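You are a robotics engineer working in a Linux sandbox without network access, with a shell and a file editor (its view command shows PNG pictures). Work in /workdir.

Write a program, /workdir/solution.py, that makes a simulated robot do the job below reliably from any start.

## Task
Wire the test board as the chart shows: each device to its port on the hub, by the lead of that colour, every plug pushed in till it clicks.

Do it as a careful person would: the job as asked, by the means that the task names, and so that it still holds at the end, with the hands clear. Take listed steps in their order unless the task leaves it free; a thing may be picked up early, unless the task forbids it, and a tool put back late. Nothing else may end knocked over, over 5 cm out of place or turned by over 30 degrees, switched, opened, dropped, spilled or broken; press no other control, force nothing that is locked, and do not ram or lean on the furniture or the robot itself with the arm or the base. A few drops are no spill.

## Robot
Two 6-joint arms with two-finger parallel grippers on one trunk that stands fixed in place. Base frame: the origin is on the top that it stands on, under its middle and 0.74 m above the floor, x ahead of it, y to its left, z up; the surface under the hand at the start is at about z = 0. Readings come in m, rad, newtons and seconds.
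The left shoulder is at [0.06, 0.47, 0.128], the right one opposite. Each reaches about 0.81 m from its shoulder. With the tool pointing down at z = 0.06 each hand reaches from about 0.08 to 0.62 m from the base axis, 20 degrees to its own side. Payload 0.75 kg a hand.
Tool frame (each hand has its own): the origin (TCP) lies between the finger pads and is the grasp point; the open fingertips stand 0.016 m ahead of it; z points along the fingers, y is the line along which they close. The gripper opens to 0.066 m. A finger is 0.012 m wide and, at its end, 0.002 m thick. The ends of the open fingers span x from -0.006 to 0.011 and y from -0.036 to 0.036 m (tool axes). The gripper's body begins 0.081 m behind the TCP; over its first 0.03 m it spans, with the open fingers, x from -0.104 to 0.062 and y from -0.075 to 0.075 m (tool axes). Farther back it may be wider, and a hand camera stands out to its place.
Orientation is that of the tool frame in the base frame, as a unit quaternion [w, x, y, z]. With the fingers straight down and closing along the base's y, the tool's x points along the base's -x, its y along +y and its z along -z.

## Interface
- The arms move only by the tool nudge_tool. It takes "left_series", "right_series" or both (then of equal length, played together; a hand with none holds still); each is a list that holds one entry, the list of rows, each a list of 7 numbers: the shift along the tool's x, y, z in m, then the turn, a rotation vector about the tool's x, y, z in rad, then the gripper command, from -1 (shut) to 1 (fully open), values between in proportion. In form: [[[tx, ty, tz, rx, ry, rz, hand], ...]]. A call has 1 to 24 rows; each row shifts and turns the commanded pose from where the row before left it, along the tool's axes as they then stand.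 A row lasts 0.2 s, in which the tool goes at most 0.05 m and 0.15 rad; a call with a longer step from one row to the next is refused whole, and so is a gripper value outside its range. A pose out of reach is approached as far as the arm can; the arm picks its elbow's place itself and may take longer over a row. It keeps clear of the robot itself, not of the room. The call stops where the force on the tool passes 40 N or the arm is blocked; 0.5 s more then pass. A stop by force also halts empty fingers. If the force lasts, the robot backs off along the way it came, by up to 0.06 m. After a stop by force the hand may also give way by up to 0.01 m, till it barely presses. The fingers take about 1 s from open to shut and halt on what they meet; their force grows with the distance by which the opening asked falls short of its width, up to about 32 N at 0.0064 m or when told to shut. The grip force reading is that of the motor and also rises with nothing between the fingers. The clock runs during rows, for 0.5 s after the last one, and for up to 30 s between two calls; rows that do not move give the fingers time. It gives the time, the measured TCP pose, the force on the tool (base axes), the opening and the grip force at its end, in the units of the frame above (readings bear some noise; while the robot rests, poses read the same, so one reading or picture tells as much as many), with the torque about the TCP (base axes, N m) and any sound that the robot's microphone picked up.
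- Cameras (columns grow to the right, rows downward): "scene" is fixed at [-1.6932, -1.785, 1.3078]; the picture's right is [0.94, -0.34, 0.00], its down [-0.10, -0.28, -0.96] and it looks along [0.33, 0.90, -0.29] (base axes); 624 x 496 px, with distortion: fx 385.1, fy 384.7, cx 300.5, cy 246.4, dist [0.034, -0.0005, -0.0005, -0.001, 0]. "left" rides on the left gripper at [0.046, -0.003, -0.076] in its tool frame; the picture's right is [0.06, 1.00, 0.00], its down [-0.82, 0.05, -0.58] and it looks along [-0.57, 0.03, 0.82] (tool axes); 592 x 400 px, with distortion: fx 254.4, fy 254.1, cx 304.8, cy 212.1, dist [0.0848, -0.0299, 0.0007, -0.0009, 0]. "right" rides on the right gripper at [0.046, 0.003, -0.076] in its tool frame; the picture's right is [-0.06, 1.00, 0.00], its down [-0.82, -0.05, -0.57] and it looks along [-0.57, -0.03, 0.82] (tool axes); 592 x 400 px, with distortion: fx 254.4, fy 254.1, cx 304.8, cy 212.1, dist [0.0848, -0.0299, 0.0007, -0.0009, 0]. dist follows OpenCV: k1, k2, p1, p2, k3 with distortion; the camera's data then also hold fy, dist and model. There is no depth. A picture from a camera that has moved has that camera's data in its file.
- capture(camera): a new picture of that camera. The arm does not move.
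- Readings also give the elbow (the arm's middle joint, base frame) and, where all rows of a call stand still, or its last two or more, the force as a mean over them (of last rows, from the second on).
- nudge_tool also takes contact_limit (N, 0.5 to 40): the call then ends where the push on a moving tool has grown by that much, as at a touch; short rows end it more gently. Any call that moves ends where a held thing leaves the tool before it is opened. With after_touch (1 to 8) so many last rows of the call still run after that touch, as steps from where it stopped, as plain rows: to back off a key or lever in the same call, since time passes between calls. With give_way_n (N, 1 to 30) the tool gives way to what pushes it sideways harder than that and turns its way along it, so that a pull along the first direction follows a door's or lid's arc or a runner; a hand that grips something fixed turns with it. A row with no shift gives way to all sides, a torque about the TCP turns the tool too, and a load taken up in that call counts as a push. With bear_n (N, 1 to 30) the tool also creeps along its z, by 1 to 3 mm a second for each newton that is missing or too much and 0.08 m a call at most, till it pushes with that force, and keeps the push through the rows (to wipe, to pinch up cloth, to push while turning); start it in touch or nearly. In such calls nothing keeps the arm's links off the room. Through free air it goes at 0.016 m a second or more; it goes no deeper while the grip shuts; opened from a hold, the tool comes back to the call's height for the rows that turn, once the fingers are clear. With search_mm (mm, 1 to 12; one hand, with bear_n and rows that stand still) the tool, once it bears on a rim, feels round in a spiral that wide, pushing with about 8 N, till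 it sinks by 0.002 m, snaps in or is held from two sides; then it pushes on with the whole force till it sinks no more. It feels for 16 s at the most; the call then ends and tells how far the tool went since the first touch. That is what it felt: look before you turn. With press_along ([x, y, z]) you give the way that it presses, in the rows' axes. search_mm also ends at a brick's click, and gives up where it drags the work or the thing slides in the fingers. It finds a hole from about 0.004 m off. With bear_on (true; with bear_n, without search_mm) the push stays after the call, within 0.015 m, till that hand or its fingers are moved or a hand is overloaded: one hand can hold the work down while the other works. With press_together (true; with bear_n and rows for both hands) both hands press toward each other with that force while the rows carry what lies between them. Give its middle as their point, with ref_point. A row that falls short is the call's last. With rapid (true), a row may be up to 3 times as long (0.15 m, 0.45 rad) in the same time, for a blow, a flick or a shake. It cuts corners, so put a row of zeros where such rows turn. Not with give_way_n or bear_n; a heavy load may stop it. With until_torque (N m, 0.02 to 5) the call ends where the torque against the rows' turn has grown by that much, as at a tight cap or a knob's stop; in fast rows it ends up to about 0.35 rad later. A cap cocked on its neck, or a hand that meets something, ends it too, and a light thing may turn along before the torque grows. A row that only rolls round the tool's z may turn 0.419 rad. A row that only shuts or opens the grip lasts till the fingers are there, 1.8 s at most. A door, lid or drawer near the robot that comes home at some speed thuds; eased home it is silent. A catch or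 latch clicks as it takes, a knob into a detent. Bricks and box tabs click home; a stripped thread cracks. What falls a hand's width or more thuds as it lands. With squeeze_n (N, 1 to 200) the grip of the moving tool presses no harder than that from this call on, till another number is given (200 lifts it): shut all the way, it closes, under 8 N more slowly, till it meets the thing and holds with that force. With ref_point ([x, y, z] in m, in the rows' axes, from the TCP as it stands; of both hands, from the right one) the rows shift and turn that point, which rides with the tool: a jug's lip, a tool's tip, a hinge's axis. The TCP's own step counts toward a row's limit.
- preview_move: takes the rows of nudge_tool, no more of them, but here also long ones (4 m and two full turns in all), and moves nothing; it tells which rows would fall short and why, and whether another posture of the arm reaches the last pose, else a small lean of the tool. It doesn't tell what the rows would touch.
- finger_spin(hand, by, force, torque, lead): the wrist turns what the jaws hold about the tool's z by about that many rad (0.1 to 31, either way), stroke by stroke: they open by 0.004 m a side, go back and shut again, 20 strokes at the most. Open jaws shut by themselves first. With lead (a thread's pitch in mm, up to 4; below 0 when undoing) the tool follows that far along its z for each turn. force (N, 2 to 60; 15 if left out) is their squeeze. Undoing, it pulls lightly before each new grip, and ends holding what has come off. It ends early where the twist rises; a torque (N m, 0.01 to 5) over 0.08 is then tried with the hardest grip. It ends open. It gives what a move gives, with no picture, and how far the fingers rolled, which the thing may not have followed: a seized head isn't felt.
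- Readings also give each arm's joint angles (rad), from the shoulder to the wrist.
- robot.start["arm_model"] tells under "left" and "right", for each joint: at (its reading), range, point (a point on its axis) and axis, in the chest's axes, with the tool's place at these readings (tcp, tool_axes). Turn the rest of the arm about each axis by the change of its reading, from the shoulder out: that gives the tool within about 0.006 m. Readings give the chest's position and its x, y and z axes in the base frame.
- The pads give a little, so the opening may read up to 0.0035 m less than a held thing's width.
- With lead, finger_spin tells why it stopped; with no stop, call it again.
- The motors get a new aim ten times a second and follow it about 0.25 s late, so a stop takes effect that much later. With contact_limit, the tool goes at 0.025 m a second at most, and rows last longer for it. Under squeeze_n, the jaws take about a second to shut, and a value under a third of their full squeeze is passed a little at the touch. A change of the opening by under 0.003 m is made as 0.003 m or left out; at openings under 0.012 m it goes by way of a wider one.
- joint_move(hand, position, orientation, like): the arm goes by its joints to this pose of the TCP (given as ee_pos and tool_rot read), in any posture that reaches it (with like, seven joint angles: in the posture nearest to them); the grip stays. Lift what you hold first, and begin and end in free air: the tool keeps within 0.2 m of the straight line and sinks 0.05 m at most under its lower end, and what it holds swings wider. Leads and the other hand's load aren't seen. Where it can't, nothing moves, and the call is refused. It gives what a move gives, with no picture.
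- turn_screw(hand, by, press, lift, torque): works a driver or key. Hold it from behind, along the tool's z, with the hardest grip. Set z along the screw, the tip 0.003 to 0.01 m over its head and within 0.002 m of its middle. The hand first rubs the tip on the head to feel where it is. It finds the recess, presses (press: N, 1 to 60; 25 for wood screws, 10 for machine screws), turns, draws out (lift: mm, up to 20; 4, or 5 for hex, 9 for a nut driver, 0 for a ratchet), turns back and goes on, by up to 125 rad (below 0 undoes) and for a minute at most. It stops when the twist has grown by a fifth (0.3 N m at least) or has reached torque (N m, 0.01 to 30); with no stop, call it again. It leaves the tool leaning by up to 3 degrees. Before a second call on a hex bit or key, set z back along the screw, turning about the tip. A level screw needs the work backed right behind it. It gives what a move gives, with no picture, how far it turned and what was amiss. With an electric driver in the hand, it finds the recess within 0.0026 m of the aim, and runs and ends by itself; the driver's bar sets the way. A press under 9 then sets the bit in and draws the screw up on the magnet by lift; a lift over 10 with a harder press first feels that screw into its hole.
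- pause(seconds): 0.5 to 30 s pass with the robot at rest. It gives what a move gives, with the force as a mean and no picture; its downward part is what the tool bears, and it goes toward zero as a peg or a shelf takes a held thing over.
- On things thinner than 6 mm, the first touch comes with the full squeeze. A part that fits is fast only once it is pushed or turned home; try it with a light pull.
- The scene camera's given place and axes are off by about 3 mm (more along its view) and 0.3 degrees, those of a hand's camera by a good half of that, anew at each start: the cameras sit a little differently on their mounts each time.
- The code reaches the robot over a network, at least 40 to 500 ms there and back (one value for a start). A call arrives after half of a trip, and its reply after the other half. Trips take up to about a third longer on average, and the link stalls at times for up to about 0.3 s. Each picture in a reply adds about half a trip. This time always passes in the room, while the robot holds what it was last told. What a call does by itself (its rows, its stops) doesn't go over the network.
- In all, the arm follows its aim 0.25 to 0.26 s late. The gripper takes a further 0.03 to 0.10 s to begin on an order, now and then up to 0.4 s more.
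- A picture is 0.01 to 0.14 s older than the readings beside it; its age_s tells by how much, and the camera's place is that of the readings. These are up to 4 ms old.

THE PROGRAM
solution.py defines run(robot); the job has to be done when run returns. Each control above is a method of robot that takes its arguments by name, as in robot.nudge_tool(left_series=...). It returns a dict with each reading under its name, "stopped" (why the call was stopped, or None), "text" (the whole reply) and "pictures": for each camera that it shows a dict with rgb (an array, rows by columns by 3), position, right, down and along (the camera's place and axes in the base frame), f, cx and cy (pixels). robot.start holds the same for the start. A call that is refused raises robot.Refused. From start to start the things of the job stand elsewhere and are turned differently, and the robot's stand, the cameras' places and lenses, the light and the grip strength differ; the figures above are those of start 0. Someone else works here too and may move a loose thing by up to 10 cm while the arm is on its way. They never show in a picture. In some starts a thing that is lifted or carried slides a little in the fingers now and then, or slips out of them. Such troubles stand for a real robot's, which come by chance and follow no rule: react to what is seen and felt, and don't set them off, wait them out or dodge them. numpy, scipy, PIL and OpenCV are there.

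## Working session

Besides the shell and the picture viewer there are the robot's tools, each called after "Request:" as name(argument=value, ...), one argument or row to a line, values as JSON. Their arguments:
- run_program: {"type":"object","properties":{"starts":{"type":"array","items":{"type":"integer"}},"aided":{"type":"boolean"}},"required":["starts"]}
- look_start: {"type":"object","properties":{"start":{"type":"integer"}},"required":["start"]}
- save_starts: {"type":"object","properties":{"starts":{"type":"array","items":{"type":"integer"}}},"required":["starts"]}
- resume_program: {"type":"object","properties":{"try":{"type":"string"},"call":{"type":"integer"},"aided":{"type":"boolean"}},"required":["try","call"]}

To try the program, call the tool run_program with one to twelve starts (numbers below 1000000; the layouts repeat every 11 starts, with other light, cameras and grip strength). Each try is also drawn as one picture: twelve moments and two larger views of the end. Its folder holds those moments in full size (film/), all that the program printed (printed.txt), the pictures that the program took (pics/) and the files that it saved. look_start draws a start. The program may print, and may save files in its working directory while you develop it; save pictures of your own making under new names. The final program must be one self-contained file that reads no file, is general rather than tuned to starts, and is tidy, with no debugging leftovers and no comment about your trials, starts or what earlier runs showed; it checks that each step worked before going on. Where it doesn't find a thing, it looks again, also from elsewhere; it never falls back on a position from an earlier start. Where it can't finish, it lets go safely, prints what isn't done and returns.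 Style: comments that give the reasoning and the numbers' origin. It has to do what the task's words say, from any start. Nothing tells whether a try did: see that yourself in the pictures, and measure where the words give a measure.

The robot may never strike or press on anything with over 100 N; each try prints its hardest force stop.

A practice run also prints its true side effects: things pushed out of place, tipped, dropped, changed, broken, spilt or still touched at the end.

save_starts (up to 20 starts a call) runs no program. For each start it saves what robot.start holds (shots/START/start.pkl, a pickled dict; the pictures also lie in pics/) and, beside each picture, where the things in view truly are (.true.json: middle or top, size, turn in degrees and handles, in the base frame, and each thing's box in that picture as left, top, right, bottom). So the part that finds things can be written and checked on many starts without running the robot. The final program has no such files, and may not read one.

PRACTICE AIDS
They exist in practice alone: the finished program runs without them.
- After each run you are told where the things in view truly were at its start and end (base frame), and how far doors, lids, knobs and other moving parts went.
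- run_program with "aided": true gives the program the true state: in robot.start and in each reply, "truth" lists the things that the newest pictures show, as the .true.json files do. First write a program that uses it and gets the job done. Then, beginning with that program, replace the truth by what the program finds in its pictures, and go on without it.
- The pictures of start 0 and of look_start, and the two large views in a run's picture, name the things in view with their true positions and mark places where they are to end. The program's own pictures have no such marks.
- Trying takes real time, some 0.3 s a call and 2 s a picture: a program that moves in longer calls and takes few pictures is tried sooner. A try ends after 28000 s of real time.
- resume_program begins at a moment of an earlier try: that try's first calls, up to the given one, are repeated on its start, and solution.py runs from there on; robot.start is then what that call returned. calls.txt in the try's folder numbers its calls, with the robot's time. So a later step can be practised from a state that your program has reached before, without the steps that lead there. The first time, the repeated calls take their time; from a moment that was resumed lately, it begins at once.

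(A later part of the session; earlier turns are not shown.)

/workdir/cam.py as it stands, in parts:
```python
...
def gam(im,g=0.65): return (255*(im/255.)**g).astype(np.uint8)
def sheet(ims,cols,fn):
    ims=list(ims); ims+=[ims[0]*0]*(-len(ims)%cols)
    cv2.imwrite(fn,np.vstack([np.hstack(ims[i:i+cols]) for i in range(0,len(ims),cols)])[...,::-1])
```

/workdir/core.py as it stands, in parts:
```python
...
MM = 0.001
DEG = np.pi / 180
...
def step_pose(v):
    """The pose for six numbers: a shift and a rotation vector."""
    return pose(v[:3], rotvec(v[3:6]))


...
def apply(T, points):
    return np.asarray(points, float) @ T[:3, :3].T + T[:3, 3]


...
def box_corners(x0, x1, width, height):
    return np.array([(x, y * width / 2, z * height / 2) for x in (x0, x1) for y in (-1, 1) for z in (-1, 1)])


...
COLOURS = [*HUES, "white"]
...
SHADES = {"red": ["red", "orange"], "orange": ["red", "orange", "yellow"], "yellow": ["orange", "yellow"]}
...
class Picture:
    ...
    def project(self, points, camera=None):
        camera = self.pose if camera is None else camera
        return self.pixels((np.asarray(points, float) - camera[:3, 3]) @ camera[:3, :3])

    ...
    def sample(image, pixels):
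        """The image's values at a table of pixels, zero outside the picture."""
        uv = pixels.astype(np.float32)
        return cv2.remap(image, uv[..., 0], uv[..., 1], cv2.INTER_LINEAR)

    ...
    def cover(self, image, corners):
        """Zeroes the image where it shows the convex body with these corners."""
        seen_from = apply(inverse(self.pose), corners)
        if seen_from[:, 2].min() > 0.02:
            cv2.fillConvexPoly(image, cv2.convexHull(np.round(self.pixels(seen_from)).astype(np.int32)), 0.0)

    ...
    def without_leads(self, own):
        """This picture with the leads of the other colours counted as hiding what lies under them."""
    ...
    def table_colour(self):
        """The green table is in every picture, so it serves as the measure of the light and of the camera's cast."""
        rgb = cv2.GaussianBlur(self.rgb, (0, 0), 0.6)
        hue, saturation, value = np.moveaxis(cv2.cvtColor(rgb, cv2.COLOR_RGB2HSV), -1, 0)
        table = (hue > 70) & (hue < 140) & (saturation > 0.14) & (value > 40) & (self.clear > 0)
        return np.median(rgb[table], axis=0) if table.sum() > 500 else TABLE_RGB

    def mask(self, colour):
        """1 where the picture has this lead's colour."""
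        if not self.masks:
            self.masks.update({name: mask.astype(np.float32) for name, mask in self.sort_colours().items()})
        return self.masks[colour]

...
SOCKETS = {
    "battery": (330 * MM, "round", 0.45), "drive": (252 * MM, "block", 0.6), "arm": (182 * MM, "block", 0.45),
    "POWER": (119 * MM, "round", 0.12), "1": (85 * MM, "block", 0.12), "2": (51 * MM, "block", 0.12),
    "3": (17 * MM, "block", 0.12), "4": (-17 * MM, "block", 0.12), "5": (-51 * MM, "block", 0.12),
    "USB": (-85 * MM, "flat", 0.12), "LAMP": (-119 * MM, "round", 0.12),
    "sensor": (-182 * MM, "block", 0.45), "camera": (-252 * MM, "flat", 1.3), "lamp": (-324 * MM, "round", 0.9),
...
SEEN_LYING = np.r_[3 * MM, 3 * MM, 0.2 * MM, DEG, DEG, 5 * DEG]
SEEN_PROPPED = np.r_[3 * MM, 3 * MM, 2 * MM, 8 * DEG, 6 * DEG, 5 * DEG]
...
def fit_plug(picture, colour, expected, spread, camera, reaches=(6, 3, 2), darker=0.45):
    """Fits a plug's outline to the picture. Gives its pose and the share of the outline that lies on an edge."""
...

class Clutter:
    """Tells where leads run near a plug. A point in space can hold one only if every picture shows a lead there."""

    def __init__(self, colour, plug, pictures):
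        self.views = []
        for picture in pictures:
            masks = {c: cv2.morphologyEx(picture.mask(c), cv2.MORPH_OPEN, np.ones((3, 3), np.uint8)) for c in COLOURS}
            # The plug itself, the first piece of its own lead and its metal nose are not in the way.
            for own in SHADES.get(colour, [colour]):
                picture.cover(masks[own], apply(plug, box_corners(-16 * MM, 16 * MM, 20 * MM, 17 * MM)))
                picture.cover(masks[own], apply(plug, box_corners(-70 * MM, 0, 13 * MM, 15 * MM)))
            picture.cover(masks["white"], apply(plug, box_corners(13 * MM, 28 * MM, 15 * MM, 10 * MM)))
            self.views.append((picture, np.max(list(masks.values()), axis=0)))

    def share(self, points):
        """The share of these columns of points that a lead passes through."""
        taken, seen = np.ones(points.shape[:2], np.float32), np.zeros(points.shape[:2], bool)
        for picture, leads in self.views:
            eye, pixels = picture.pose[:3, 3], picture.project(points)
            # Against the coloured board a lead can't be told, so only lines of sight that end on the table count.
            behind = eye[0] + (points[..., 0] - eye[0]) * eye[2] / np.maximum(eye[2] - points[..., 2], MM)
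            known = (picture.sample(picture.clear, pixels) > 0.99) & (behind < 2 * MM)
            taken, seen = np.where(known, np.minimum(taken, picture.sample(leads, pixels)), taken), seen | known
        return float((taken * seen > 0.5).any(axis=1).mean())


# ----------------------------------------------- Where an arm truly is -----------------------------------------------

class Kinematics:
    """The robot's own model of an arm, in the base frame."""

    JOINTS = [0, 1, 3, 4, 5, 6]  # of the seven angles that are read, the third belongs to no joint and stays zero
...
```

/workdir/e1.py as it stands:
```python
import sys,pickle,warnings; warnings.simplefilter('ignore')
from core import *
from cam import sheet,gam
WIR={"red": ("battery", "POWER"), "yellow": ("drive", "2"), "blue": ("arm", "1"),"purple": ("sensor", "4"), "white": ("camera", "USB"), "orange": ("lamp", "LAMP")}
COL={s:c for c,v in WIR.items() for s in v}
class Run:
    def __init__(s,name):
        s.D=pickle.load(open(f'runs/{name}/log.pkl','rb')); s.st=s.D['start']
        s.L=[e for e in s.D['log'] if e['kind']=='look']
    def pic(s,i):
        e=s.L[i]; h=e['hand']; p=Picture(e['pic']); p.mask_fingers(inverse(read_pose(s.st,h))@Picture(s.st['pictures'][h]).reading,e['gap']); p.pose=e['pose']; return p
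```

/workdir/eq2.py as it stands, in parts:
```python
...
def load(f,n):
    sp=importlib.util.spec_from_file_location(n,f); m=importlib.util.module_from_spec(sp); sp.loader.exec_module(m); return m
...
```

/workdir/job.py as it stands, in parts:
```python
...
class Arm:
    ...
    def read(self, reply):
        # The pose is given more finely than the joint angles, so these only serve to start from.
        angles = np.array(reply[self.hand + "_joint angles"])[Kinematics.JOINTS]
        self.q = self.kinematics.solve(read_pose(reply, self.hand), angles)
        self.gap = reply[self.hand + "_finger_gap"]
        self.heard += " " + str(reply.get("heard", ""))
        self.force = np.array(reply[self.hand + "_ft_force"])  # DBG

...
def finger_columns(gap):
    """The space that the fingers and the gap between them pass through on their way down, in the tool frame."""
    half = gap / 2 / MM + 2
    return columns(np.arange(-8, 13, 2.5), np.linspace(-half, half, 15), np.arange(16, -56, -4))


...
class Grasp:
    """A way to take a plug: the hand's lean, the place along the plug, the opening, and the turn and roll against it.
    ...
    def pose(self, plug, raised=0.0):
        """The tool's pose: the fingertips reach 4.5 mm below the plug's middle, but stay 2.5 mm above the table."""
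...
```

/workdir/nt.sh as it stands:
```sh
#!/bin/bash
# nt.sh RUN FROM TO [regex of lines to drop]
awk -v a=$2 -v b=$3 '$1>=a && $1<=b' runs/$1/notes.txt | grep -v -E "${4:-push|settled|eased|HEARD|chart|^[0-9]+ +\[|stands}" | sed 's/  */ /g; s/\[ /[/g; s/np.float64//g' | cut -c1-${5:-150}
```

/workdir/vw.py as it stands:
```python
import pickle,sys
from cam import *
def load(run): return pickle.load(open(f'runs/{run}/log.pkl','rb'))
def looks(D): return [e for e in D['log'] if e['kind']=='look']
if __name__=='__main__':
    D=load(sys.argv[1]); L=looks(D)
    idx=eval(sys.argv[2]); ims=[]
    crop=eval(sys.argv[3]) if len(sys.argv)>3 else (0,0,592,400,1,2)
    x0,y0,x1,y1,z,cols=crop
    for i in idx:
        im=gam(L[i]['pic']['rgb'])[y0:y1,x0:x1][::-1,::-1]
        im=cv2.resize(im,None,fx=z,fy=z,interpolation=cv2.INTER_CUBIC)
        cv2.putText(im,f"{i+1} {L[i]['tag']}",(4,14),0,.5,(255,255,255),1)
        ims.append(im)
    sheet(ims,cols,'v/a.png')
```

View /workdir/v/a.png

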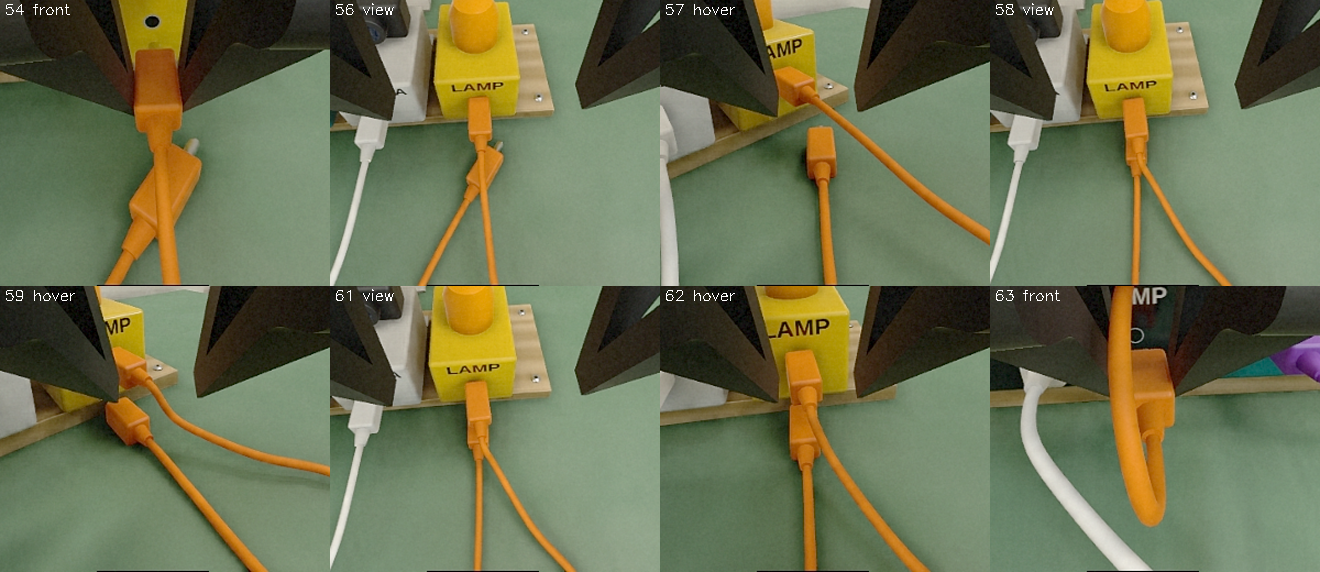

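```bash
cd /workdir && cat > q1.py <<'EOF'
"""First/second plug statistics: where does the fellow end up?"""
import glob,re,numpy as np
from core import SOCKETS
rows=[]
for d in sorted(glob.glob('runs/02[3467]_*')+glob.glob('runs/036*')):
    txt=open(d+'/notes.txt').read().split('\n'); seen={}; ev={}
    for l in txt:
        m=re.match(r'\d+ +seen (\w+) (.*)',l)
        if m:
            ps=[np.array(x.split(),float) for x in re.findall(r'\[([^\]]*)\]',m[2])]
            seen.setdefault(m[1],[]); 
            for p in ps: seen[m[1]]=[p]+[q for q in seen[m[1]] if np.hypot(*(p-q)[:2])>13]
        m=re.match(r'(\d+) ===== (\w+) (\w+) \[([^\]]*)\]',l)
        if m and m[2]!='again':
            p=np.array(m[4].split(),float); oth=[q for q in seen.get(m[2],[]) if np.hypot(*(p[:2]-q[:2]))>13]
            ev.setdefault(m[2],[]).append(dict(s=m[3],p=p,o=oth[0] if oth else None,n=m[1],lines=[]))
            cur=ev[m[2]][-1]
        elif ev: cur['lines'].append(l)
    for c,e in ev.items():
        if len(e)<2 or e[0]['o'] is None or not any('snap' in l for l in e[0]['lines']): continue
        a,b=e[0],e[1]; sy=SOCKETS[a['s']][0]*1000
        rows.append((int(d.split('start')[1])%11,c,d[5:],a['s'],a['p'][[0,1,5]],a['o'][[0,1,4]],b['p'][[0,1,5]],b['p'][1]-sy,len(e)))
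rows.sort(key=lambda r:r[:3]); last=None
import pickle; pickle.dump(rows,open('/tmp/q1.pkl','wb'))
for r in rows:
    if r[:2]==last and r[-1]==2: continue
    last=r[:2]
    if abs(r[7])<45 or abs(r[4][1])>300 and 0: print(r[0],r[1],r[2],r[3],r[4].round(),'fellow',r[5].round(),'->',r[6].round(),'dy',round(r[7]),r[8])
print(len(rows))
EOF
python q1.py
```

```text
0 orange 023_start11 lamp [-105. -387.  -20.] fellow [ -83. -329.  -20.] -> [ -37. -327.  -35.] dy -3 3
0 orange 024_start22 lamp [-105. -387.  -20.] fellow [ -83. -329.  -20.] -> [ -38. -326.  -34.] dy -2 3
0 orange 026_start44 lamp [-105. -387.  -20.] fellow [ -83. -329.  -21.] -> [ -37. -326.  -34.] dy -2 4
0 orange 027_start55 lamp [-105. -387.  -20.] fellow [ -83. -329.  -20.] -> [ -37. -326.  -33.] dy -2 3
0 orange 036_start209 lamp [-105. -387.  -20.] fellow [ -83. -329.  -20.] -> [ -37. -326.  -34.] dy -2 4
0 white 023_start11 USB [-61. -72.  12.] fellow [ -47. -132.   12.] -> [ -44. -130.    0.] dy -45 2
7 white 027_start62 USB [-142. -146.  102.] fellow [-190. -158.   82.] -> [-234.  -91.  126.] dy -6 24
253
```

```bash
cd /workdir && cat > q2.py <<'EOF'
import pickle,numpy as np
from core import SOCKETS
rows=pickle.load(open('/tmp/q1.pkl','rb')); last=None
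np.set_printoptions(suppress=True)
for r in rows:
    if r[2].startswith('027'): continue
    if r[:2]==last: continue
    last=r[:2]
    n=[x[-1] for x in rows if x[:2]==r[:2] and not x[2].startswith('027')]
    sy=SOCKETS[r[3]][0]*1000
    mv=np.array([-14-r[4][0],sy-r[4][1]]); out=np.sign(r[4][1]-r[5][1])
    print(f"{r[0]:2d} {r[1]:6s} {r[3]:7s} from {r[4].round().astype(int)} move x{mv[0]:4.0f} out{mv[1]*out:5.0f} | fellow {r[5].round().astype(int)} dx{r[6][0]-r[5][0]:4.0f} follow{(r[6][1]-r[5][1])*out:5.0f} yaw{r[6][2]:5.0f} gap{abs(r[7]):4.0f}",n)
EOF
python q2.py
```

```text
 0 blue   arm     from [-47 170  -7] move x  33 out   12 | fellow [-54 108  -7] dx   7 follow    3 yaw  -23 gap  71 [2, 2, 2, 3]
 0 orange lamp    from [-105 -387  -20] move x  91 out  -63 | fellow [ -83 -329  -20] dx  46 follow   -2 yaw  -35 gap   3 [3, 3, 4, 4]
 0 purple 4       from [-127  -41  -24] move x 113 out   24 | fellow [-160  -96  -28] dx  12 follow  -15 yaw  -67 gap  95 [2, 2, 2, 2]
 0 red    POWER   from [-44 297  -1] move x  30 out  178 | fellow [-43 359  -1] dx -14 follow   42 yaw   52 gap 198 [2, 2, 2, 2]
 0 white  USB     from [-61 -72  12] move x  47 out  -13 | fellow [ -47 -132   12] dx   3 follow    3 yaw    0 gap  45 [2, 2, 2, 2]
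 0 yellow drive   from [-166  196   12] move x 152 out   56 | fellow [-163  141   20] dx  22 follow   -8 yaw  -57 gap 118 [2, 2, 2, 2]
 1 blue   1       from [-122   96  -27] move x 108 out   10 | fellow [-92 150 -29] dx  13 follow  -16 yaw   26 gap  81 [2, 2, 2, 2]
 1 orange LAMP    from [ -80 -158   20] move x  66 out   39 | fellow [ -59 -216   20] dx  20 follow   13 yaw  -29 gap  83 [2, 2, 2, 2]
 1 purple 4       from [-73 -17  -4] move x  59 out   -0 | fellow [-78 -78  -5] dx   4 follow   -1 yaw  -17 gap  63 [2, 2, 3, 2]
 1 white  camera  from [-157 -207   12] move x 143 out   45 | fellow [-148 -186   -5] dx  24 follow  -25 yaw   56 gap  92 [2, 2, 2]
 1 yellow drive   from [-170  200    6] move x 156 out   52 | fellow [-163  138    5] dx  16 follow   -5 yaw  -67 gap 119 [2, 2, 2, 2]
 2 blue   arm     from [-52 164 -25] move x  38 out   18 | fellow [-79 108 -26] dx  30 follow   -4 yaw  -36 gap  78 [2, 2]
 2 orange LAMP    from [-110 -298  -29] move x  96 out  179 | fellow [-140 -352  -29] dx  10 follow   23 yaw  -77 gap 210 [2, 2, 2]
 2 purple 4       from [-97 -58   5] move x  83 out   41 | fellow [ -91 -120    4] dx   9 follow    2 yaw  -36 gap 101 [2, 2, 2]
 2 red    battery from [-141  313   50] move x 127 out   17 | fellow [-118  264   10] dx  28 follow  -89 yaw  -45 gap 155 [2, 2, 2]
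 2 white  camera  from [-126 -217   -4] move x 112 out   35 | fellow [-122 -155   -4] dx  13 follow   -3 yaw   48 gap 100 [3, 3, 3]
 2 yellow drive   from [-129  206  -29] move x 115 out   46 | fellow [-167  161  -30] dx  10 follow  -18 yaw  -59 gap 109 [2, 2]
 3 blue   arm     from [-81 120   7] move x  67 out   62 | fellow [-74  58   6] dx   6 follow    4 yaw  -31 gap 119 [2, 2, 2, 2, 2]
 3 purple 4       from [-68 -22 -20] move x  54 out    5 | fellow [-90 -80 -21] dx   1 follow   -1 yaw  -24 gap  64 [2, 3, 2, 3]
 3 red    battery from [-158  347    3] move x 144 out  -17 | fellow [-155  285    2] dx  23 follow  -41 yaw  -61 gap  86 [2, 2, 2, 2]
 3 white  camera  from [ -67 -244   -3] move x  53 out    8 | fellow [ -63 -182   -3] dx   1 follow    2 yaw    6 gap  68 [3, 2, 2]
 3 yellow drive   from [-77 230  12] move x  63 out   22 | fellow [-64 170  12] dx   4 follow    3 yaw  -13 gap  79 [2, 2, 3, 2, 2]
 4 blue   arm     from [-148   64   -2] move x 134 out  118 | fellow [-149    2   -2] dx  12 follow    9 yaw  -67 gap 171 [2, 2, 2, 2]
 4 orange LAMP    from [-115 -297   -3] move x 101 out  178 | fellow [-118 -359   -4] dx   6 follow   30 yaw  -72 gap 210 [2, 2, 2, 2]
 4 purple sensor  from [-47 -18   1] move x  33 out  164 | fellow [-49  44   2] dx -10 follow   33 yaw   52 gap 194 [2, 2, 2, 2]
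 4 red    POWER   from [-49 310  -9] move x  35 out  191 | fellow [-39 371 -10] dx -20 follow   56 yaw   54 gap 196 [2, 2, 2, 2]
 4 white  camera  from [-166 -200  -32] move x 152 out   52 | fellow [-133 -148  -32] dx  20 follow   -6 yaw   50 gap 111 [2, 2, 2, 2]
 4 yellow drive   from [-141  225   -5] move x 127 out   27 | fellow [-146  163   -5] dx   2 follow   -2 yaw   -5 gap  91 [3, 3, 3]
 5 blue   arm     from [-96  71   5] move x  82 out  111 | fellow [-91   9   4] dx   6 follow    8 yaw  -50 gap 165 [2, 2, 2]
 5 orange lamp    from [-106 -335   19] move x  92 out  -11 | fellow [-127 -277   20] dx  19 follow  -32 yaw   46 gap  79 [2, 2, 2]
 5 purple 4       from [-127  -61   -2] move x 113 out   44 | fellow [-129 -123   -3] dx  11 follow   -4 yaw  -53 gap 110 [2, 2, 2]
 5 red    battery from [-124  328   16] move x 110 out    2 | fellow [-106  268   15] dx  37 follow  -15 yaw  -25 gap  76 [2, 2, 2]
 5 white  camera  from [ -88 -235   11] move x  74 out   17 | fellow [-100 -174   11] dx   8 follow   -5 yaw   38 gap  84 [2, 2, 2]
 5 yellow drive   from [-97 201   9] move x  83 out   51 | fellow [-87 139   8] dx   8 follow    4 yaw  -35 gap 109 [2, 2, 2]
 6 blue   arm     from [-86 103  24] move x  72 out   79 | fellow [-60  46  23] dx   6 follow    8 yaw  -29 gap 128 [2, 2]
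 6 orange LAMP    from [ -93 -286    8] move x  79 out  167 | fellow [ -83 -348    8] dx   3 follow   25 yaw  -60 gap 204 [2, 2]
 6 purple 4       from [-129  -47   -2] move x 115 out   30 | fellow [-131 -109   -3] dx  13 follow   -6 yaw  -52 gap  98 [2, 2]
 6 red    POWER   from [-52 316  13] move x  38 out  197 | fellow [-66 376  14] dx -11 follow   54 yaw   60 gap 203 [2, 2]
 6 white  camera  from [ -86 -208  -27] move x  72 out   44 | fellow [ -58 -152  -27] dx   5 follow    4 yaw   16 gap  96 [2, 2]
 6 yellow drive   from [-56 229 -10] move x  42 out   23 | fellow [-67 168 -11] dx   2 follow    0 yaw  -18 gap  83 [2, 2]
 7 blue   arm     from [-110   83    0] move x  96 out   99 | fellow [-111   21   -1] dx   7 follow    7 yaw  -54 gap 154 [2, 2]
 7 orange lamp    from [-149 -322  -45] move x 135 out    2 | fellow [-119 -268  -31] dx  10 follow  -84 yaw   49 gap 140 [2, 2]
 7 purple 4       from [-60 -29  -3] move x  46 out   12 | fellow [-63 -91  -3] dx   2 follow    1 yaw  -12 gap  74 [2, 2]
 7 red    battery from [-151  315   20] move x 137 out   15 | fellow [-129  257   20] dx  23 follow  -16 yaw  -47 gap  89 [2, 2]
 7 white  camera  from [-164 -213   28] move x 150 out   39 | fellow [-192 -159   29] dx   4 follow  -13 yaw   68 gap 106 [2, 2]
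 7 yellow drive   from [-182  199    8] move x 168 out   53 | fellow [-173  138    8] dx  17 follow   -8 yaw  -72 gap 122 [2, 2]
 8 blue   arm     from [-102   68   -3] move x  88 out  114 | fellow [-105    6   -3] dx   7 follow    7 yaw  -56 gap 169 [2, 2, 2]
 8 orange lamp    from [ -90 -265  -30] move x  76 out   59 | fellow [ -59 -212  -29] dx   3 follow    6 yaw   16 gap 107 [2, 2, 2]
 8 purple 4       from [-65 -41 -11] move x  51 out   24 | fellow [ -78 -102  -10] dx   3 follow    0 yaw  -21 gap  84 [2, 3, 3]
 8 red    battery from [-41 345 -10] move x  27 out  -15 | fellow [-51 284 -10] dx   0 follow   -0 yaw   -4 gap  46 [2, 2, 2]
 8 white  camera  from [-155 -200    2] move x 141 out   52 | fellow [-156 -138    2] dx  12 follow   -4 yaw   61 gap 118 [3, 2, 2]
 8 yellow drive   from [-149  200  -19] move x 135 out   52 | fellow [-169  141  -20] dx  11 follow   -4 yaw  -73 gap 115 [2, 2, 2]
 9 blue   arm     from [-46 165 -10] move x  32 out   17 | fellow [-58 104 -12] dx  -0 follow   -0 yaw  -10 gap  78 [2, 2]
 9 orange LAMP    from [ -64 -331   22] move x  50 out  212 | fellow [ -40 -388   22] dx -21 follow   66 yaw  -54 gap 203 [2, 2]
 9 purple 4       from [-109  -29  -13] move x  95 out   12 | fellow [-123  -90  -14] dx  15 follow  -14 yaw  -46 gap  87 [2, 3]
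 9 red    POWER   from [-62 335   6] move x  48 out  216 | fellow [-68 397   6] dx -13 follow   71 yaw   62 gap 207 [2, 2]
 9 white  camera  from [ -91 -220   13] move x  77 out   32 | fellow [-105 -160   14] dx   6 follow   -1 yaw   42 gap  94 [3, 3]
 9 yellow drive   from [-120  190   -5] move x 106 out   62 | fellow [-125  128   -6] dx   8 follow   -2 yaw  -55 gap 126 [2, 2]
10 blue   arm     from [-127  118   -2] move x 113 out   64 | fellow [-129   56   -4] dx  10 follow   -1 yaw  -54 gap 127 [2, 2, 2]
10 orange LAMP    from [ -50 -348   22] move x  36 out  229 | fellow [ -27 -405   22] dx -34 follow   80 yaw  -56 gap 206 [2, 2, 2]
10 purple sensor  from [-74 -51   5] move x  60 out  131 | fellow [-79  10   6] dx   5 follow   10 yaw   52 gap 182 [2, 2, 2]
10 red    battery from [-88 347 -12] move x  74 out  -17 | fellow [-102  286  -13] dx  26 follow  -28 yaw  -26 gap  71 [2, 2, 2]
10 white  USB     from [ -37 -130   -3] move x  23 out   45 | fellow [ -40 -192   -3] dx   1 follow    3 yaw  -16 gap 104 [2, 2, 2]
10 yellow drive   from [-104  225   -7] move x  90 out   27 | fellow [-112  163   -9] dx  11 follow   -4 yaw  -44 gap  93 [3, 3, 3]
```

```bash
cd /workdir && for r in 026_start45 026_start47 023_start14 024_start23 024_start25; do [ -d runs/$r ] && echo "## $r" && grep -E "=====|seen (red|orange)|rescue|put down|tow |FAILED|snap|pop" runs/$r/notes.txt | sed 's/  */ /g; s/\[ /[/g' | awk '/=====/{p=($3=="red"||$3=="orange")} p||/seen/' | cut -c1-130 | awk '!/seen/||NR<8' | head -30; done 2>/dev/null | head -90; ls runs | grep -E "^02[346]" | tr '\n' ' '
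```

```text
## 026_start45
10 seen orange [-80.5 -157.8 6.3 -0.9 20.5] 1.00 [-58.6 -216. 6.4 -0.5 20.5] 1.00
11 seen orange [-80.4 -157.8 6.6 0.1 21.6] 1.00 [-58.5 -215.8 6.7 0. 21.5] 1.00
15 seen red [-166.1 341.4 6.6 -1. 23.5] 1.00 [-140.5 284.9 6.6 -0.9 22.8] 1.00
16 seen orange [-80.6 -157.7 6.4 -0.7 19.5] 0.99 [-58.7 -215.9 6.3 -0.7 20.2] 1.00
16 ===== orange LAMP [-80.6 -157.7 6.4 -0.7 -0.6 19.5] 10:21:30
18 HEARD snap
19 seen orange [-38.4 -203.1 6.4 1. -26.5] 1.00
20 ===== orange lamp [-38.5 -203.1 6.4 1.3 -0.8 -26.6] 10:23:02
22 HEARD snap
51 ===== red POWER [-140.2 285.3 6.3 -0.9 -0.8 23.7] 10:42:08
52 tow [-165.9 341.8 6.2 0.4 -0.1 25. ] [-100. -58.2 110. 0.2 0.9 -60. ]
53 put down [-190. 121.8 7. ] 0.37
57 ===== red POWER [-186.8 123.4 6.4 -0.1 -0.6 -4. ] 10:44:29
59 HEARD snap
60 ===== red battery [-152.2 227.2 6.3 -0.8 -1.3 67.6] 10:45:07
62 HEARD snap
## 026_start47
12 seen orange [-225.3 -252. 7. 0.3 -2.7] 0.95 [-223. -190.1 6.8 -0.2 -3.1] 0.96
15 seen red [-157.8 346.7 6.7 -0.4 2.8] 1.00 [-154.6 284.5 6.6 -1.1 1.5] 1.00
28 seen red [-158. 346.9 6.3 -0.1 3. ] 1.00 [-154.8 284.8 6.5 -0.5 1.8] 1.00
28 ===== red battery [-158. 346.9 6.3 -0.1 -0.4 3. ] 10:26:33
30 HEARD snap
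31 seen red [-132.4 245.7 6.5 1.2 -60.2] 1.00
32 seen red [-132.5 245.9 6.4 1.1 -60.9] 1.00
32 ===== red POWER [-132.5 245.9 6.4 1.1 -0.7 -60.9] 10:27:38
34 HEARD snap
53 ===== orange LAMP [-223.1 -190.5 6.8 0. -0.3 -2.5] 10:39:43
54 tow [-225.4 -252.4 6.7 0.3 0.3 -3. ] [-145.4 147.6 110. 0.3 0.1 60. ]
55 put down [-130. -72.4 7. ] 0.19
59 ===== orange lamp [-199.1 -145.7 6.7 0.7 -0.4 -38.7] 10:42:48
61 HEARD snap
63 ===== orange LAMP [-124. -93.9 6.8 -0.4 -0. 71.9] 10:43:38
65 HEARD snap
## 023_start14
12 seen orange [-225.3 -252.2 6.8 -0. -2.3] 0.97 [-222.8 -190.3 6.8 -0.7 -2.9] 0.95
15 seen red [-157.6 346.9 6.8 0. 3.4] 0.97 [-154.3 284.7 6.6 -1. 1.1] 0.88
28 seen red [-158. 347. 6.5 0.3 2.9] 1.00 [-154.8 284.9 6.5 -0.3 2. ] 1.00
28 ===== red battery [-158. 347. 6.5 0.3 -0.5 2.9] 08:26:14
30 HEARD snap
31 seen red [-131.1 243.9 6.4 1.5 -60.5] 1.00
32 seen red [-131.5 243.8 6.4 1.3 -61. ] 0.97
32 ===== red POWER [-131.5 243.8 6.4 1.3 -1.1 -61. ] 08:27:25
34 HEARD snap
50 ===== orange LAMP [-223.2 -190.5 6.6 -0.1 -0.4 -2.4] 08:34:57
51 tow [-225.3 -252.4 6.6 -0.3 0.3 -2.9] [-145.3 147.6 110. 0.4 -0.8 60. ]
52 put down [-130. -72.4 7. ] 0.19
56 ===== orange lamp [-199.4 -149.1 6.5 0.8 -0.6 -38.6] 08:38:17
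58 HEARD snap
60 ===== orange LAMP [-124.7 -94.2 7. -0.4 0.2 73.4] 08:39:37
62 HEARD snap
023_start10 023_start11 023_start12 023_start13 023_start14 023_start16 023_start23 023_start25 023_start26 023_start4 024_start15 024_start17 024_start18 024_start19 024_start20 024_start21 024_start22 024_start24 024_start27 024_start34 024_start36 024_start41 026_start36 026_start44 026_start45 026_start46 026_start47 026_start48 026_start49 026_start50 026_start51 026_start52 026_start53 026_start54 
```

```bash
cd /workdir && for r in 026_start47 026_start50 024_start17 023_start14 026_start36; do echo "## $r"; grep -E "=====|plan|rescue|put down|tow |FAILED|snap|pop|back|grip" runs/$r/notes.txt | sed 's/  */ /g; s/\[ /[/g' | awk '/=====/{p=($3=="yellow")} p' | cut -c1-110 | grep -v snap | tail -n +5; done; python p2.py | head -14
```

```text
## 026_start47
25 ===== yellow 2 [-59.7 172.7 6.8 0.2 -0.2 -12.3] 10:24:32
26 plan right [28. -9. 0. 28. 0.] clutter 0.09 plain 0.19 bend 1.65
26 grip 0.0138 [-3.9 0.9 18.9 -0.2 -151. 0.4]
26 back 0 [0.15, 0.22, 0.25, 0.24, 0.22]
## 026_start50
25 ===== yellow 2 [-65.1 169. 6.7 0.7 -0.4 -18.7] 10:25:42
26 plan left [36. -1. 0. 28. 0.] clutter 0.13 plain 0.27 bend 0.98
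26 grip 0.0139 [7.2 -2.3 16.2 0.1 -142.5 -0.2]
26 back 0 [0.05, 0.17, 0.29, 0.21, 0.24]
## 024_start17
25 ===== yellow 2 [-65.2 168.9 6.7 0.9 -0.3 -17.9] 09:06:14
26 plan left [36. -1. 0. 28. 0.] clutter 0.13 plain 0.26 bend 0.98
26 grip 0.0137 [6.6 -1.1 17. 0.5 -142.4 -0.2]
26 back 0 [0.04, 0.16, 0.28, 0.27, 0.19]
## 023_start14
25 ===== yellow 2 [-59.6 172.7 6.8 0.1 -0.2 -12.6] 08:23:56
26 plan right [28. -1. 0. 28. 0.] clutter 0.1 plain 0.2 bend 1.66
26 grip 0.0139 [2.8 -0.9 17.1 -0.2 -151.9 -0.4]
26 back 0 [0.27, 0.3, 0.29, 0.23, 0.21]
## 026_start36
25 ===== yellow 2 [-59.4 172.5 6.8 0.1 -0.2 -12.5] 10:24:40
26 plan right [20. -9. 0. 28. 0.] clutter 0.1 plain 0.19 bend 1.6
26 grip 0.0138 [-4.6 -2.4 19.8 0.1 -158.9 -0.5]
26 back 60 [0.3, 0.3, 0.27, 0.23, 0.19]
619
42.0 blue 027_start61 44 yellow 2 1 True
42.0 blue 026_start50 26 yellow 2 1 True
42.0 blue 024_start17 26 yellow 2 1 True
31.0 blue 026_start47 26 yellow 2 1 True
29.0 blue 023_start25 26 yellow 2 1 True
25.0 blue 024_start36 28 yellow 2 0 False
21.0 red 027_start55 60 blue 1 1 True
21.0 blue 026_start36 26 yellow 2 1 True
19.0 yellow 027_start58 65 blue 1 2 True
17.0 orange 027_start57 103 white USB 1 False
17.0 orange 027_start57 101 white USB 1 False
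15.0 blue 023_start14 26 yellow 2 1 True
13.0 purple 027_start65 34 white camera 2 True
```

```bash
cd /workdir && python - <<'EOF'
s=open('core.py').read()
old=s[s.index('class Clutter:'):s.index('# ----------------------------------------------- Where an arm')]
new='''class Clutter:
    """Tells where leads run near a plug. A point in space can hold one only if every picture shows a lead there."""

    def __init__(self, colour, plug, pictures):
        self.views, shades = [], SHADES.get(colour, [colour])
        for picture in pictures:
            masks = {c: cv2.morphologyEx(picture.mask(c), cv2.MORPH_OPEN, np.ones((3, 3), np.uint8)) for c in COLOURS}
            picture.cover(masks["white"], apply(plug, box_corners(13 * MM, 28 * MM, 15 * MM, 10 * MM)))  # the nose
            own = np.max([masks.pop(shade) for shade in shades], axis=0)
            # The plug itself and the first piece of its lead are not in the way, but the rest of that lead is.
            rest = own.copy()
            picture.cover(rest, apply(plug, box_corners(-16 * MM, 16 * MM, 20 * MM, 17 * MM)))
            picture.cover(rest, apply(plug, box_corners(-70 * MM, 0, 13 * MM, 15 * MM)))
            self.views.append((picture, np.dstack([np.max([rest, *masks.values()], axis=0), own, rest])))

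    def share(self, points):
        """The share of these columns of points that a lead passes through."""
        always, ever = np.ones(points.shape, bool), np.zeros(points.shape, bool)
        for picture, layers in self.views:
            eye, pixels = picture.pose[:3, 3], picture.project(points)
            # Against the coloured board a lead can't be told, so only lines of sight that end on the table count.
            behind = eye[0] + (points[..., 0] - eye[0]) * eye[2] / np.maximum(eye[2] - points[..., 2], MM)
            known = ((picture.sample(picture.clear, pixels) > 0.99) & (behind < 2 * MM))[..., None]
            shown = picture.sample(layers, pixels) > 0.5
            always, ever = always & (shown | ~known), ever | (shown & known)
        # Where the rest of its own lead crosses above the plug, it is enough that one picture tells the two apart.
        taken = (always[..., 0] & ever[..., 0]) | (always[..., 1] & ever[..., 2])
        return float(taken.any(axis=1).mean())


'''
open('core.py','w').write(s.replace(old,new))
EOF
cat > q3.py <<'EOF'
"""Old against new clutter share for the grips that were chosen."""
import glob,re,importlib.util
from e1 import *
import job
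sp=importlib.util.spec_from_file_location('oc','old/core_026.py'); oc=importlib.util.module_from_spec(sp); sp.loader.exec_module(oc)
rows=[]
for d in sorted(glob.glob('runs/02[467]_*')+glob.glob('runs/036*')):
    R=Run(d[5:]); txt=open(d+'/notes.txt').read().split('\n'); cur=None
    for k,l in enumerate(txt):
        m=re.match(r'(\d+) ===== (\w+) (\w+) \[([^\]]*)\]',l)
        if m: v=np.array(m[4].split(),float); cur=(int(m[1]),m[2],m[3],step_pose(np.r_[v[:3]*MM,v[3:]*DEG]))
        m=re.match(r'(\d+) plan (rescue )?\w+ \[([^\]]*)\] clutter ([\d.]+)',l)
        if m and cur and int(m[1])==cur[0]+1 and R.L[cur[0]-1]['tag']=='view':
            lean,along,turn,gap,roll=np.array(m[3].split(),float); g=job.Grasp(lean,along,gap,round(turn),round(roll))
            pics=[R.pic(cur[0]-1),R.pic(cur[0])]; plug,sh=fit_plug(pics[1].without_leads(cur[1]),cur[1],cur[3],SEEN_PROPPED if cur[3][2,3]>9*MM else SEEN_LYING,pics[1].pose)
            pts=apply(g.pose(plug),job.finger_columns(g.gap))
            C=Clutter(cur[1],plug,pics)
            rows.append((C.share(pts),oc.Clutter(cur[1],plug,pics).share(pts),float(m[4]),C.share(apply(g.pose(plug),job.finger_columns(0.021))),d[5:],cur[0],cur[1],cur[2],lean,along,turn,gap,roll))
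pickle.dump(rows,open('/tmp/q3.pkl','wb')); print(len(rows))
for r in sorted(rows,key=lambda r:r[1]-r[0])[:25]: print('%.2f %.2f %.2f %.2f'%r[:4],*r[4:])
EOF
time python q3.py
```

```text
523
0.26 0.01 0.01 0.26 024_start22 53 orange LAMP 36.0 -5.0 0.0 21.0 0.0
0.24 0.00 0.00 0.24 027_start55 42 orange LAMP 36.0 -5.0 0.0 21.0 0.0
0.24 0.01 0.01 0.24 026_start44 53 orange LAMP 36.0 -5.0 0.0 21.0 0.0
0.21 0.01 0.01 0.21 036_start209 56 orange LAMP 36.0 -5.0 0.0 21.0 0.0
0.22 0.11 0.12 0.23 027_start62 178 white camera 12.0 -5.0 0.0 28.0 0.0
0.13 0.04 0.04 0.13 027_start56 145 orange lamp 28.0 -45.0 0.0 21.0 0.0
0.07 0.00 0.00 0.00 026_start50 51 orange lamp 20.0 -1.0 0.0 28.0 0.0
0.08 0.01 0.01 0.08 027_start62 59 white camera 12.0 2.0 0.0 21.0 0.0
0.07 0.01 0.01 0.07 024_start34 24 white camera 20.0 -1.0 0.0 21.0 0.0
0.07 0.01 0.00 0.07 026_start45 24 white camera 20.0 -9.0 0.0 21.0 0.0
0.10 0.03 0.02 0.10 027_start62 86 white camera 12.0 -9.0 0.0 21.0 0.0
0.05 0.00 0.00 0.00 027_start64 20 orange lamp 36.0 -1.0 0.0 28.0 0.0
0.07 0.02 0.01 0.07 027_start62 170 white camera 20.0 -9.0 0.0 21.0 0.0
0.08 0.04 0.04 0.08 027_start57 109 white USB 36.0 -1.0 0.0 21.0 0.0
0.16 0.11 0.11 0.20 027_start62 184 white camera 36.0 -9.0 0.0 28.0 0.0
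0.04 0.00 0.00 0.04 026_start54 48 orange lamp 36.0 -1.0 0.0 28.0 0.0
0.04 0.00 0.00 0.00 024_start15 35 orange lamp 12.0 -1.0 0.0 28.0 0.0
0.04 0.00 0.00 0.00 024_start22 56 orange LAMP 12.0 -9.0 0.0 28.0 0.0
0.04 0.01 0.01 0.07 026_start53 52 orange LAMP 20.0 -1.0 0.0 28.0 0.0
0.04 0.00 0.00 0.04 027_start58 33 orange LAMP 12.0 -1.0 0.0 21.0 0.0
0.04 0.01 0.01 0.04 027_start62 122 white camera 12.0 2.0 0.0 21.0 0.0
0.03 0.00 0.00 0.00 024_start20 25 yellow 2 12.0 -1.0 0.0 28.0 0.0
0.03 0.00 0.00 0.04 027_start56 204 orange lamp 20.0 -9.0 0.0 28.0 0.0
0.04 0.01 0.00 0.06 027_start62 150 white camera 12.0 0.0 -25.0 38.0 0.0
0.06 0.04 0.03 0.06 027_start62 112 white camera 28.0 -9.0 0.0 21.0 0.0
real	2m52.053s
user	2m40.784s
sys	0m14.096s
```

```bash
cd /workdir && cat > vm.py <<'EOF'
"""vm.py "[(run,look),...]" crop : looks (numbered as in the notes) of several runs"""
import sys
from vw import *
x0,y0,x1,y1,z,cols=eval(sys.argv[2]); ims=[]; C={}
for run,n in eval(sys.argv[1]):
    if run not in C: C[run]=looks(load(run))
    e=C[run][n-1]; im=cv2.resize(gam(e['pic']['rgb'])[y0:y1,x0:x1][::-1,::-1],None,fx=z,fy=z,interpolation=cv2.INTER_CUBIC)
    cv2.putText(im,f"{run[:3]}_{run.split('start')[1]} {n} {e['tag']}",(4,14),0,.5,(255,255,255),1); ims.append(im)
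sheet(ims,cols,'v/a.png')
EOF
python vm.py "[(r,n+k) for r,n in (('026_start50',51),('026_start45',24),('026_start54',48),('026_start53',52)) for k in (0,1)]" "(150,0,450,260,1.05,4)"
```

```text
(no output)
```

View /workdir/v/a.png

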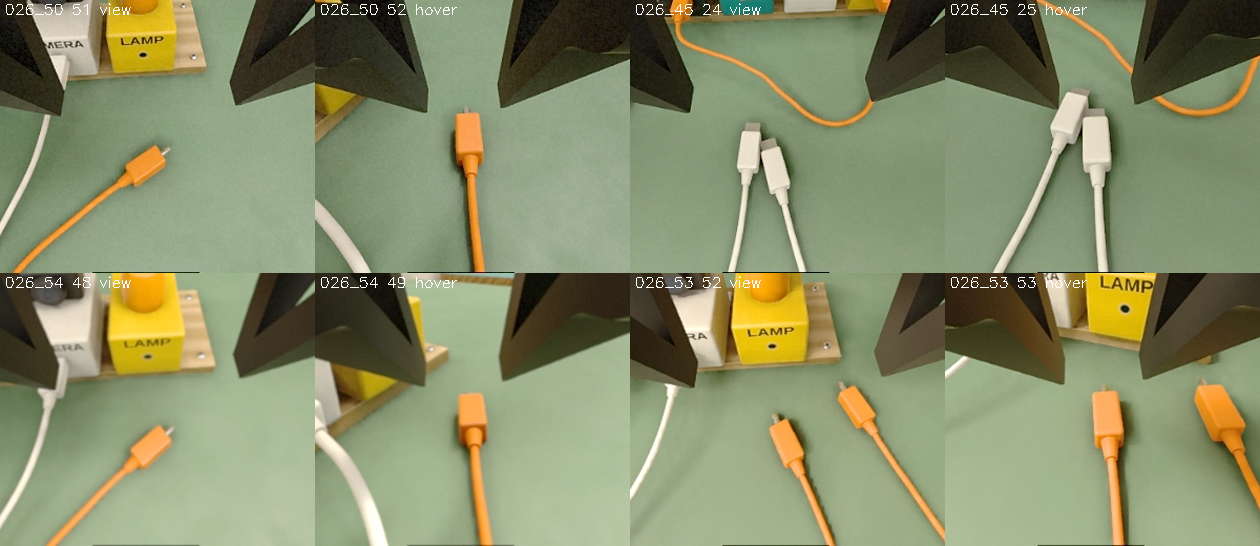

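```bash
cd /workdir && python - <<'EOF'
s=open('core.py').read()
s=s.replace('''            self.views.append((picture, np.dstack([np.max([rest, *masks.values()], axis=0), own, rest])))
''','''            bright = picture.rgb.max(-1) > 0.7 * picture.table_colour()[1]  # unlike a reflection on a finger
            self.views.append((picture, np.dstack([np.max([rest, *masks.values()], axis=0), own, rest * bright])))
''')
open('core.py','w').write(s)
EOF
time python q3.py
```

```text
523
0.26 0.01 0.01 0.26 024_start22 53 orange LAMP 36.0 -5.0 0.0 21.0 0.0
0.24 0.00 0.00 0.24 027_start55 42 orange LAMP 36.0 -5.0 0.0 21.0 0.0
0.24 0.01 0.01 0.24 026_start44 53 orange LAMP 36.0 -5.0 0.0 21.0 0.0
0.21 0.01 0.01 0.21 036_start209 56 orange LAMP 36.0 -5.0 0.0 21.0 0.0
0.22 0.11 0.12 0.23 027_start62 178 white camera 12.0 -5.0 0.0 28.0 0.0
0.13 0.04 0.04 0.13 027_start56 145 orange lamp 28.0 -45.0 0.0 21.0 0.0
0.08 0.01 0.01 0.08 027_start62 59 white camera 12.0 2.0 0.0 21.0 0.0
0.07 0.01 0.01 0.07 024_start34 24 white camera 20.0 -1.0 0.0 21.0 0.0
0.07 0.01 0.00 0.07 026_start45 24 white camera 20.0 -9.0 0.0 21.0 0.0
0.10 0.03 0.02 0.10 027_start62 86 white camera 12.0 -9.0 0.0 21.0 0.0
0.07 0.02 0.01 0.07 027_start62 170 white camera 20.0 -9.0 0.0 21.0 0.0
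0.08 0.04 0.04 0.08 027_start57 109 white USB 36.0 -1.0 0.0 21.0 0.0
0.16 0.11 0.11 0.20 027_start62 184 white camera 36.0 -9.0 0.0 28.0 0.0
0.04 0.01 0.01 0.04 027_start62 122 white camera 12.0 2.0 0.0 21.0 0.0
0.03 0.00 0.00 0.04 027_start56 204 orange lamp 20.0 -9.0 0.0 28.0 0.0
0.04 0.01 0.00 0.05 027_start62 150 white camera 12.0 0.0 -25.0 38.0 0.0
0.06 0.04 0.03 0.06 027_start62 112 white camera 28.0 -9.0 0.0 21.0 0.0
0.03 0.01 0.00 0.03 027_start62 79 white camera 20.0 -1.0 0.0 21.0 0.0
0.04 0.02 0.01 0.04 027_start62 95 white camera 36.0 2.0 0.0 21.0 0.0
0.01 0.00 0.00 0.01 027_start56 148 orange lamp 36.0 -32.0 0.0 21.0 0.0
0.05 0.05 0.05 0.05 024_start15 18 blue arm 4.0 2.0 0.0 21.0 0.0
0.00 0.00 0.00 0.00 024_start15 21 blue 1 36.0 -5.0 0.0 28.0 0.0
0.00 0.00 0.00 0.00 024_start15 24 white camera 12.0 -1.0 0.0 28.0 0.0
0.00 0.00 0.00 0.00 024_start15 28 white USB 12.0 -1.0 0.0 28.0 0.0
0.00 0.00 0.00 0.00 024_start15 31 orange LAMP 12.0 -1.0 0.0 28.0 0.0
real	2m24.469s
user	2m19.830s
sys	0m8.445s
```

```bash
cd /workdir && python - <<'EOF'
import pickle
rows=pickle.load(open('/tmp/q3.pkl','rb'))
for r in sorted(rows,key=lambda r:-r[0]):
    if r[0]>0.025 and not r[4].startswith('027'): print('%.2f %.2f'%(r[0],r[3]),'L%d'%(int(r[4].split('start')[1])%11),*r[4:])
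print('stress',[round(r[0],2) for r in sorted(rows,key=lambda r:-r[0]) if r[0]>0.025 and r[4].startswith('027')])
EOF
```

```text
0.26 0.26 L0 024_start22 53 orange LAMP 36.0 -5.0 0.0 21.0 0.0
0.24 0.24 L0 026_start44 53 orange LAMP 36.0 -5.0 0.0 21.0 0.0
0.21 0.21 L0 036_start209 56 orange LAMP 36.0 -5.0 0.0 21.0 0.0
0.18 0.21 L8 024_start19 34 white camera 12.0 -1.0 0.0 28.0 0.0
0.14 0.16 L6 024_start17 25 yellow 2 36.0 -1.0 0.0 28.0 0.0
0.14 0.21 L8 024_start41 34 white camera 12.0 -1.0 0.0 28.0 0.0
0.14 0.21 L8 026_start52 34 white camera 12.0 -1.0 0.0 28.0 0.0
0.13 0.16 L8 024_start19 47 purple sensor 12.0 2.0 0.0 28.0 0.0
0.13 0.17 L6 026_start50 25 yellow 2 36.0 -1.0 0.0 28.0 0.0
0.12 0.14 L3 024_start36 27 yellow 2 20.0 -9.0 0.0 28.0 0.0
0.10 0.14 L3 024_start36 25 yellow 2 28.0 -1.0 0.0 28.0 0.0
0.10 0.15 L3 026_start36 25 yellow 2 20.0 -9.0 0.0 28.0 0.0
0.09 0.08 L9 024_start20 45 white USB 20.0 -9.0 0.0 28.0 0.0
0.09 0.13 L3 026_start47 25 yellow 2 28.0 -9.0 0.0 28.0 0.0
0.08 0.08 L9 026_start53 46 white USB 20.0 -9.0 0.0 21.0 0.0
0.07 0.07 L1 024_start34 24 white camera 20.0 -1.0 0.0 21.0 0.0
0.07 0.07 L1 026_start45 24 white camera 20.0 -9.0 0.0 21.0 0.0
0.07 0.07 L9 024_start20 48 white USB 4.0 -9.0 0.0 21.0 0.0
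0.05 0.05 L4 024_start15 18 blue arm 4.0 2.0 0.0 21.0 0.0
0.05 0.05 L4 026_start48 18 blue arm 4.0 2.0 0.0 21.0 0.0
0.04 0.04 L3 026_start47 63 orange LAMP 4.0 2.0 0.0 21.0 0.0
0.04 0.04 L4 026_start48 54 yellow 2 28.0 2.0 0.0 21.0 0.0
0.03 0.03 L4 024_start15 48 yellow 2 28.0 2.0 0.0 21.0 0.0
0.03 0.04 L3 026_start36 57 orange LAMP 12.0 0.0 180.0 28.0 0.0
0.03 0.03 L7 026_start51 29 blue arm 20.0 -9.0 0.0 21.0 0.0
stress [0.28, 0.24, 0.22, 0.21, 0.19, 0.16, 0.16, 0.16, 0.14, 0.14, 0.13, 0.13, 0.13, 0.12, 0.11, 0.11, 0.1, 0.1, 0.1, 0.09, 0.08, 0.08, 0.08, 0.08, 0.07, 0.07, 0.07, 0.07, 0.06, 0.06, 0.05, 0.04, 0.04, 0.04, 0.03, 0.03]
```

```bash
cd /workdir && python vm.py "[(r,n+k) for r,n in (('026_start52',34),('024_start19',47),('026_start53',46),('026_start50',25)) for k in (0,1,2)]" "(120,0,470,260,0.85,3)"; ./nt.sh 026_start52 34 42 "push|settled|eased|look|again|held"; ./nt.sh 026_start53 46 54 "push|settled|eased|look|again|held"
```

```text
34 seen orange [-90.2 -265. 6.7 1. -30.6] 1.00 [-58.3 -211.7 6.7 0.3 -30.2] 1.00
34 seen white [-154.8 -200.6 6.9 -0.1 2. ] 0.80 [-156.6 -138.4 6.6 0.1 1.9] 1.00
34 ===== white camera [-154.8 -200.6 6.9 -0.1 -0.1 2. ] 10:28:17
35 plan right [12. -1. 0. 28. 0.] clutter 0.14 plain 0.14 bend 2.03
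35 grip 0.0139 [1.5 1.1 16.5 0.3 -167.7 -0.6]
35 back 30 [0.39, 0.27, 0.22, 0.27, 0.28]
36 HEARD snap
37 seen orange [-58.4 -211.9 6.8 0.7 -29.3] 0.97
37 seen purple [-78.1 -101.7 6.6 0.9 -10.1] 0.93
37 seen white [-144.2 -135. 6.6 -0.6 61. ] 1.00
37 ===== white USB [-144.2 -135. 6.6 -0.6 -0.5 61. ] 10:29:22
38 plan right [12. -1. 0. 28. 0.] clutter 0.0 plain 0.0 bend 1.48
38 grip 0.0139 [0.7 1.1 13.5 -0.2 -167.7 0.4]
38 back 15 [0.15, 0.0, 0.0, 0.0, 0.09]
39 HEARD snap
40 seen orange [-58.4 -212.1 6.6 0.1 -30.7] 1.00
40 seen purple [-65.4 -41.1 6.6 1.1 -11.1] 0.96
40 ===== purple 4 [-65.4 -41.1 6.6 1.1 -0.2 -11.1] 10:30:32
41 plan right [12. -1. 0. 28. 0.] clutter 0.0 plain 0.0 bend 1.13
41 grip 0.0139 [0.7 0.5 13.5 -0.1 -167.5 0.9]
41 back 0 [0.0, 0.0, 0.0, 0.0, 0.0]
42 HEARD snap
46 seen orange [-63.6 -331. 6.5 -0. 22.7] 0.98 [-39.8 -388.5 6.6 0.6 23.4] 0.98
46 seen white [-98.5 -158.1 6.5 -0.5 41.7] 1.00
46 ===== white USB [-98.5 -158.1 6.5 -0.5 -0.4 41.7] 10:34:04
47 plan right [20. -9. 0. 21. 0.] clutter 0.07 plain 0.17 bend 1.37
47 grip 0.0136 [-4.7 1.3 19.8 -0. -159.4 0.1]
47 back 45 [0.15, 0.15, 0.08, 0.0, 0.01]
48 put down [-90. -85. 7.] 0.2
49 seen white [-92.8 -82.4 6.7 -0.8 38.4] 1.00
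49 ===== white USB [-92.8 -82.4 6.7 -0.8 0.2 38.4] 10:35:05
50 plan right [12. -1. 0. 28. 0.] clutter 0.0 plain 0.0 bend 1.25
50 grip 0.0138 [-0.3 -0.4 11.6 0.5 -168.1 0.5]
50 back 0 [0.0, 0.0, 0.0, 0.0, 0.13]
51 HEARD snap
52 seen orange [-63.8 -330.6 6.6 0.1 22.3] 0.99 [-40.1 -388.2 6.5 -0.4 22. ] 1.00
52 ===== orange LAMP [-63.8 -330.6 6.6 0.1 -0.2 22.3] 10:36:53
53 plan right [20. -1. 0. 28. 0.] clutter 0.01 plain 0.01 bend 1.52
53 grip 0.0138 [1.7 -0.7 14.2 -0.2 -159.4 0.1]
53 back 0 [0.0, 0.01, 0.01, 0.01, 0.0]
54 HEARD snap
```

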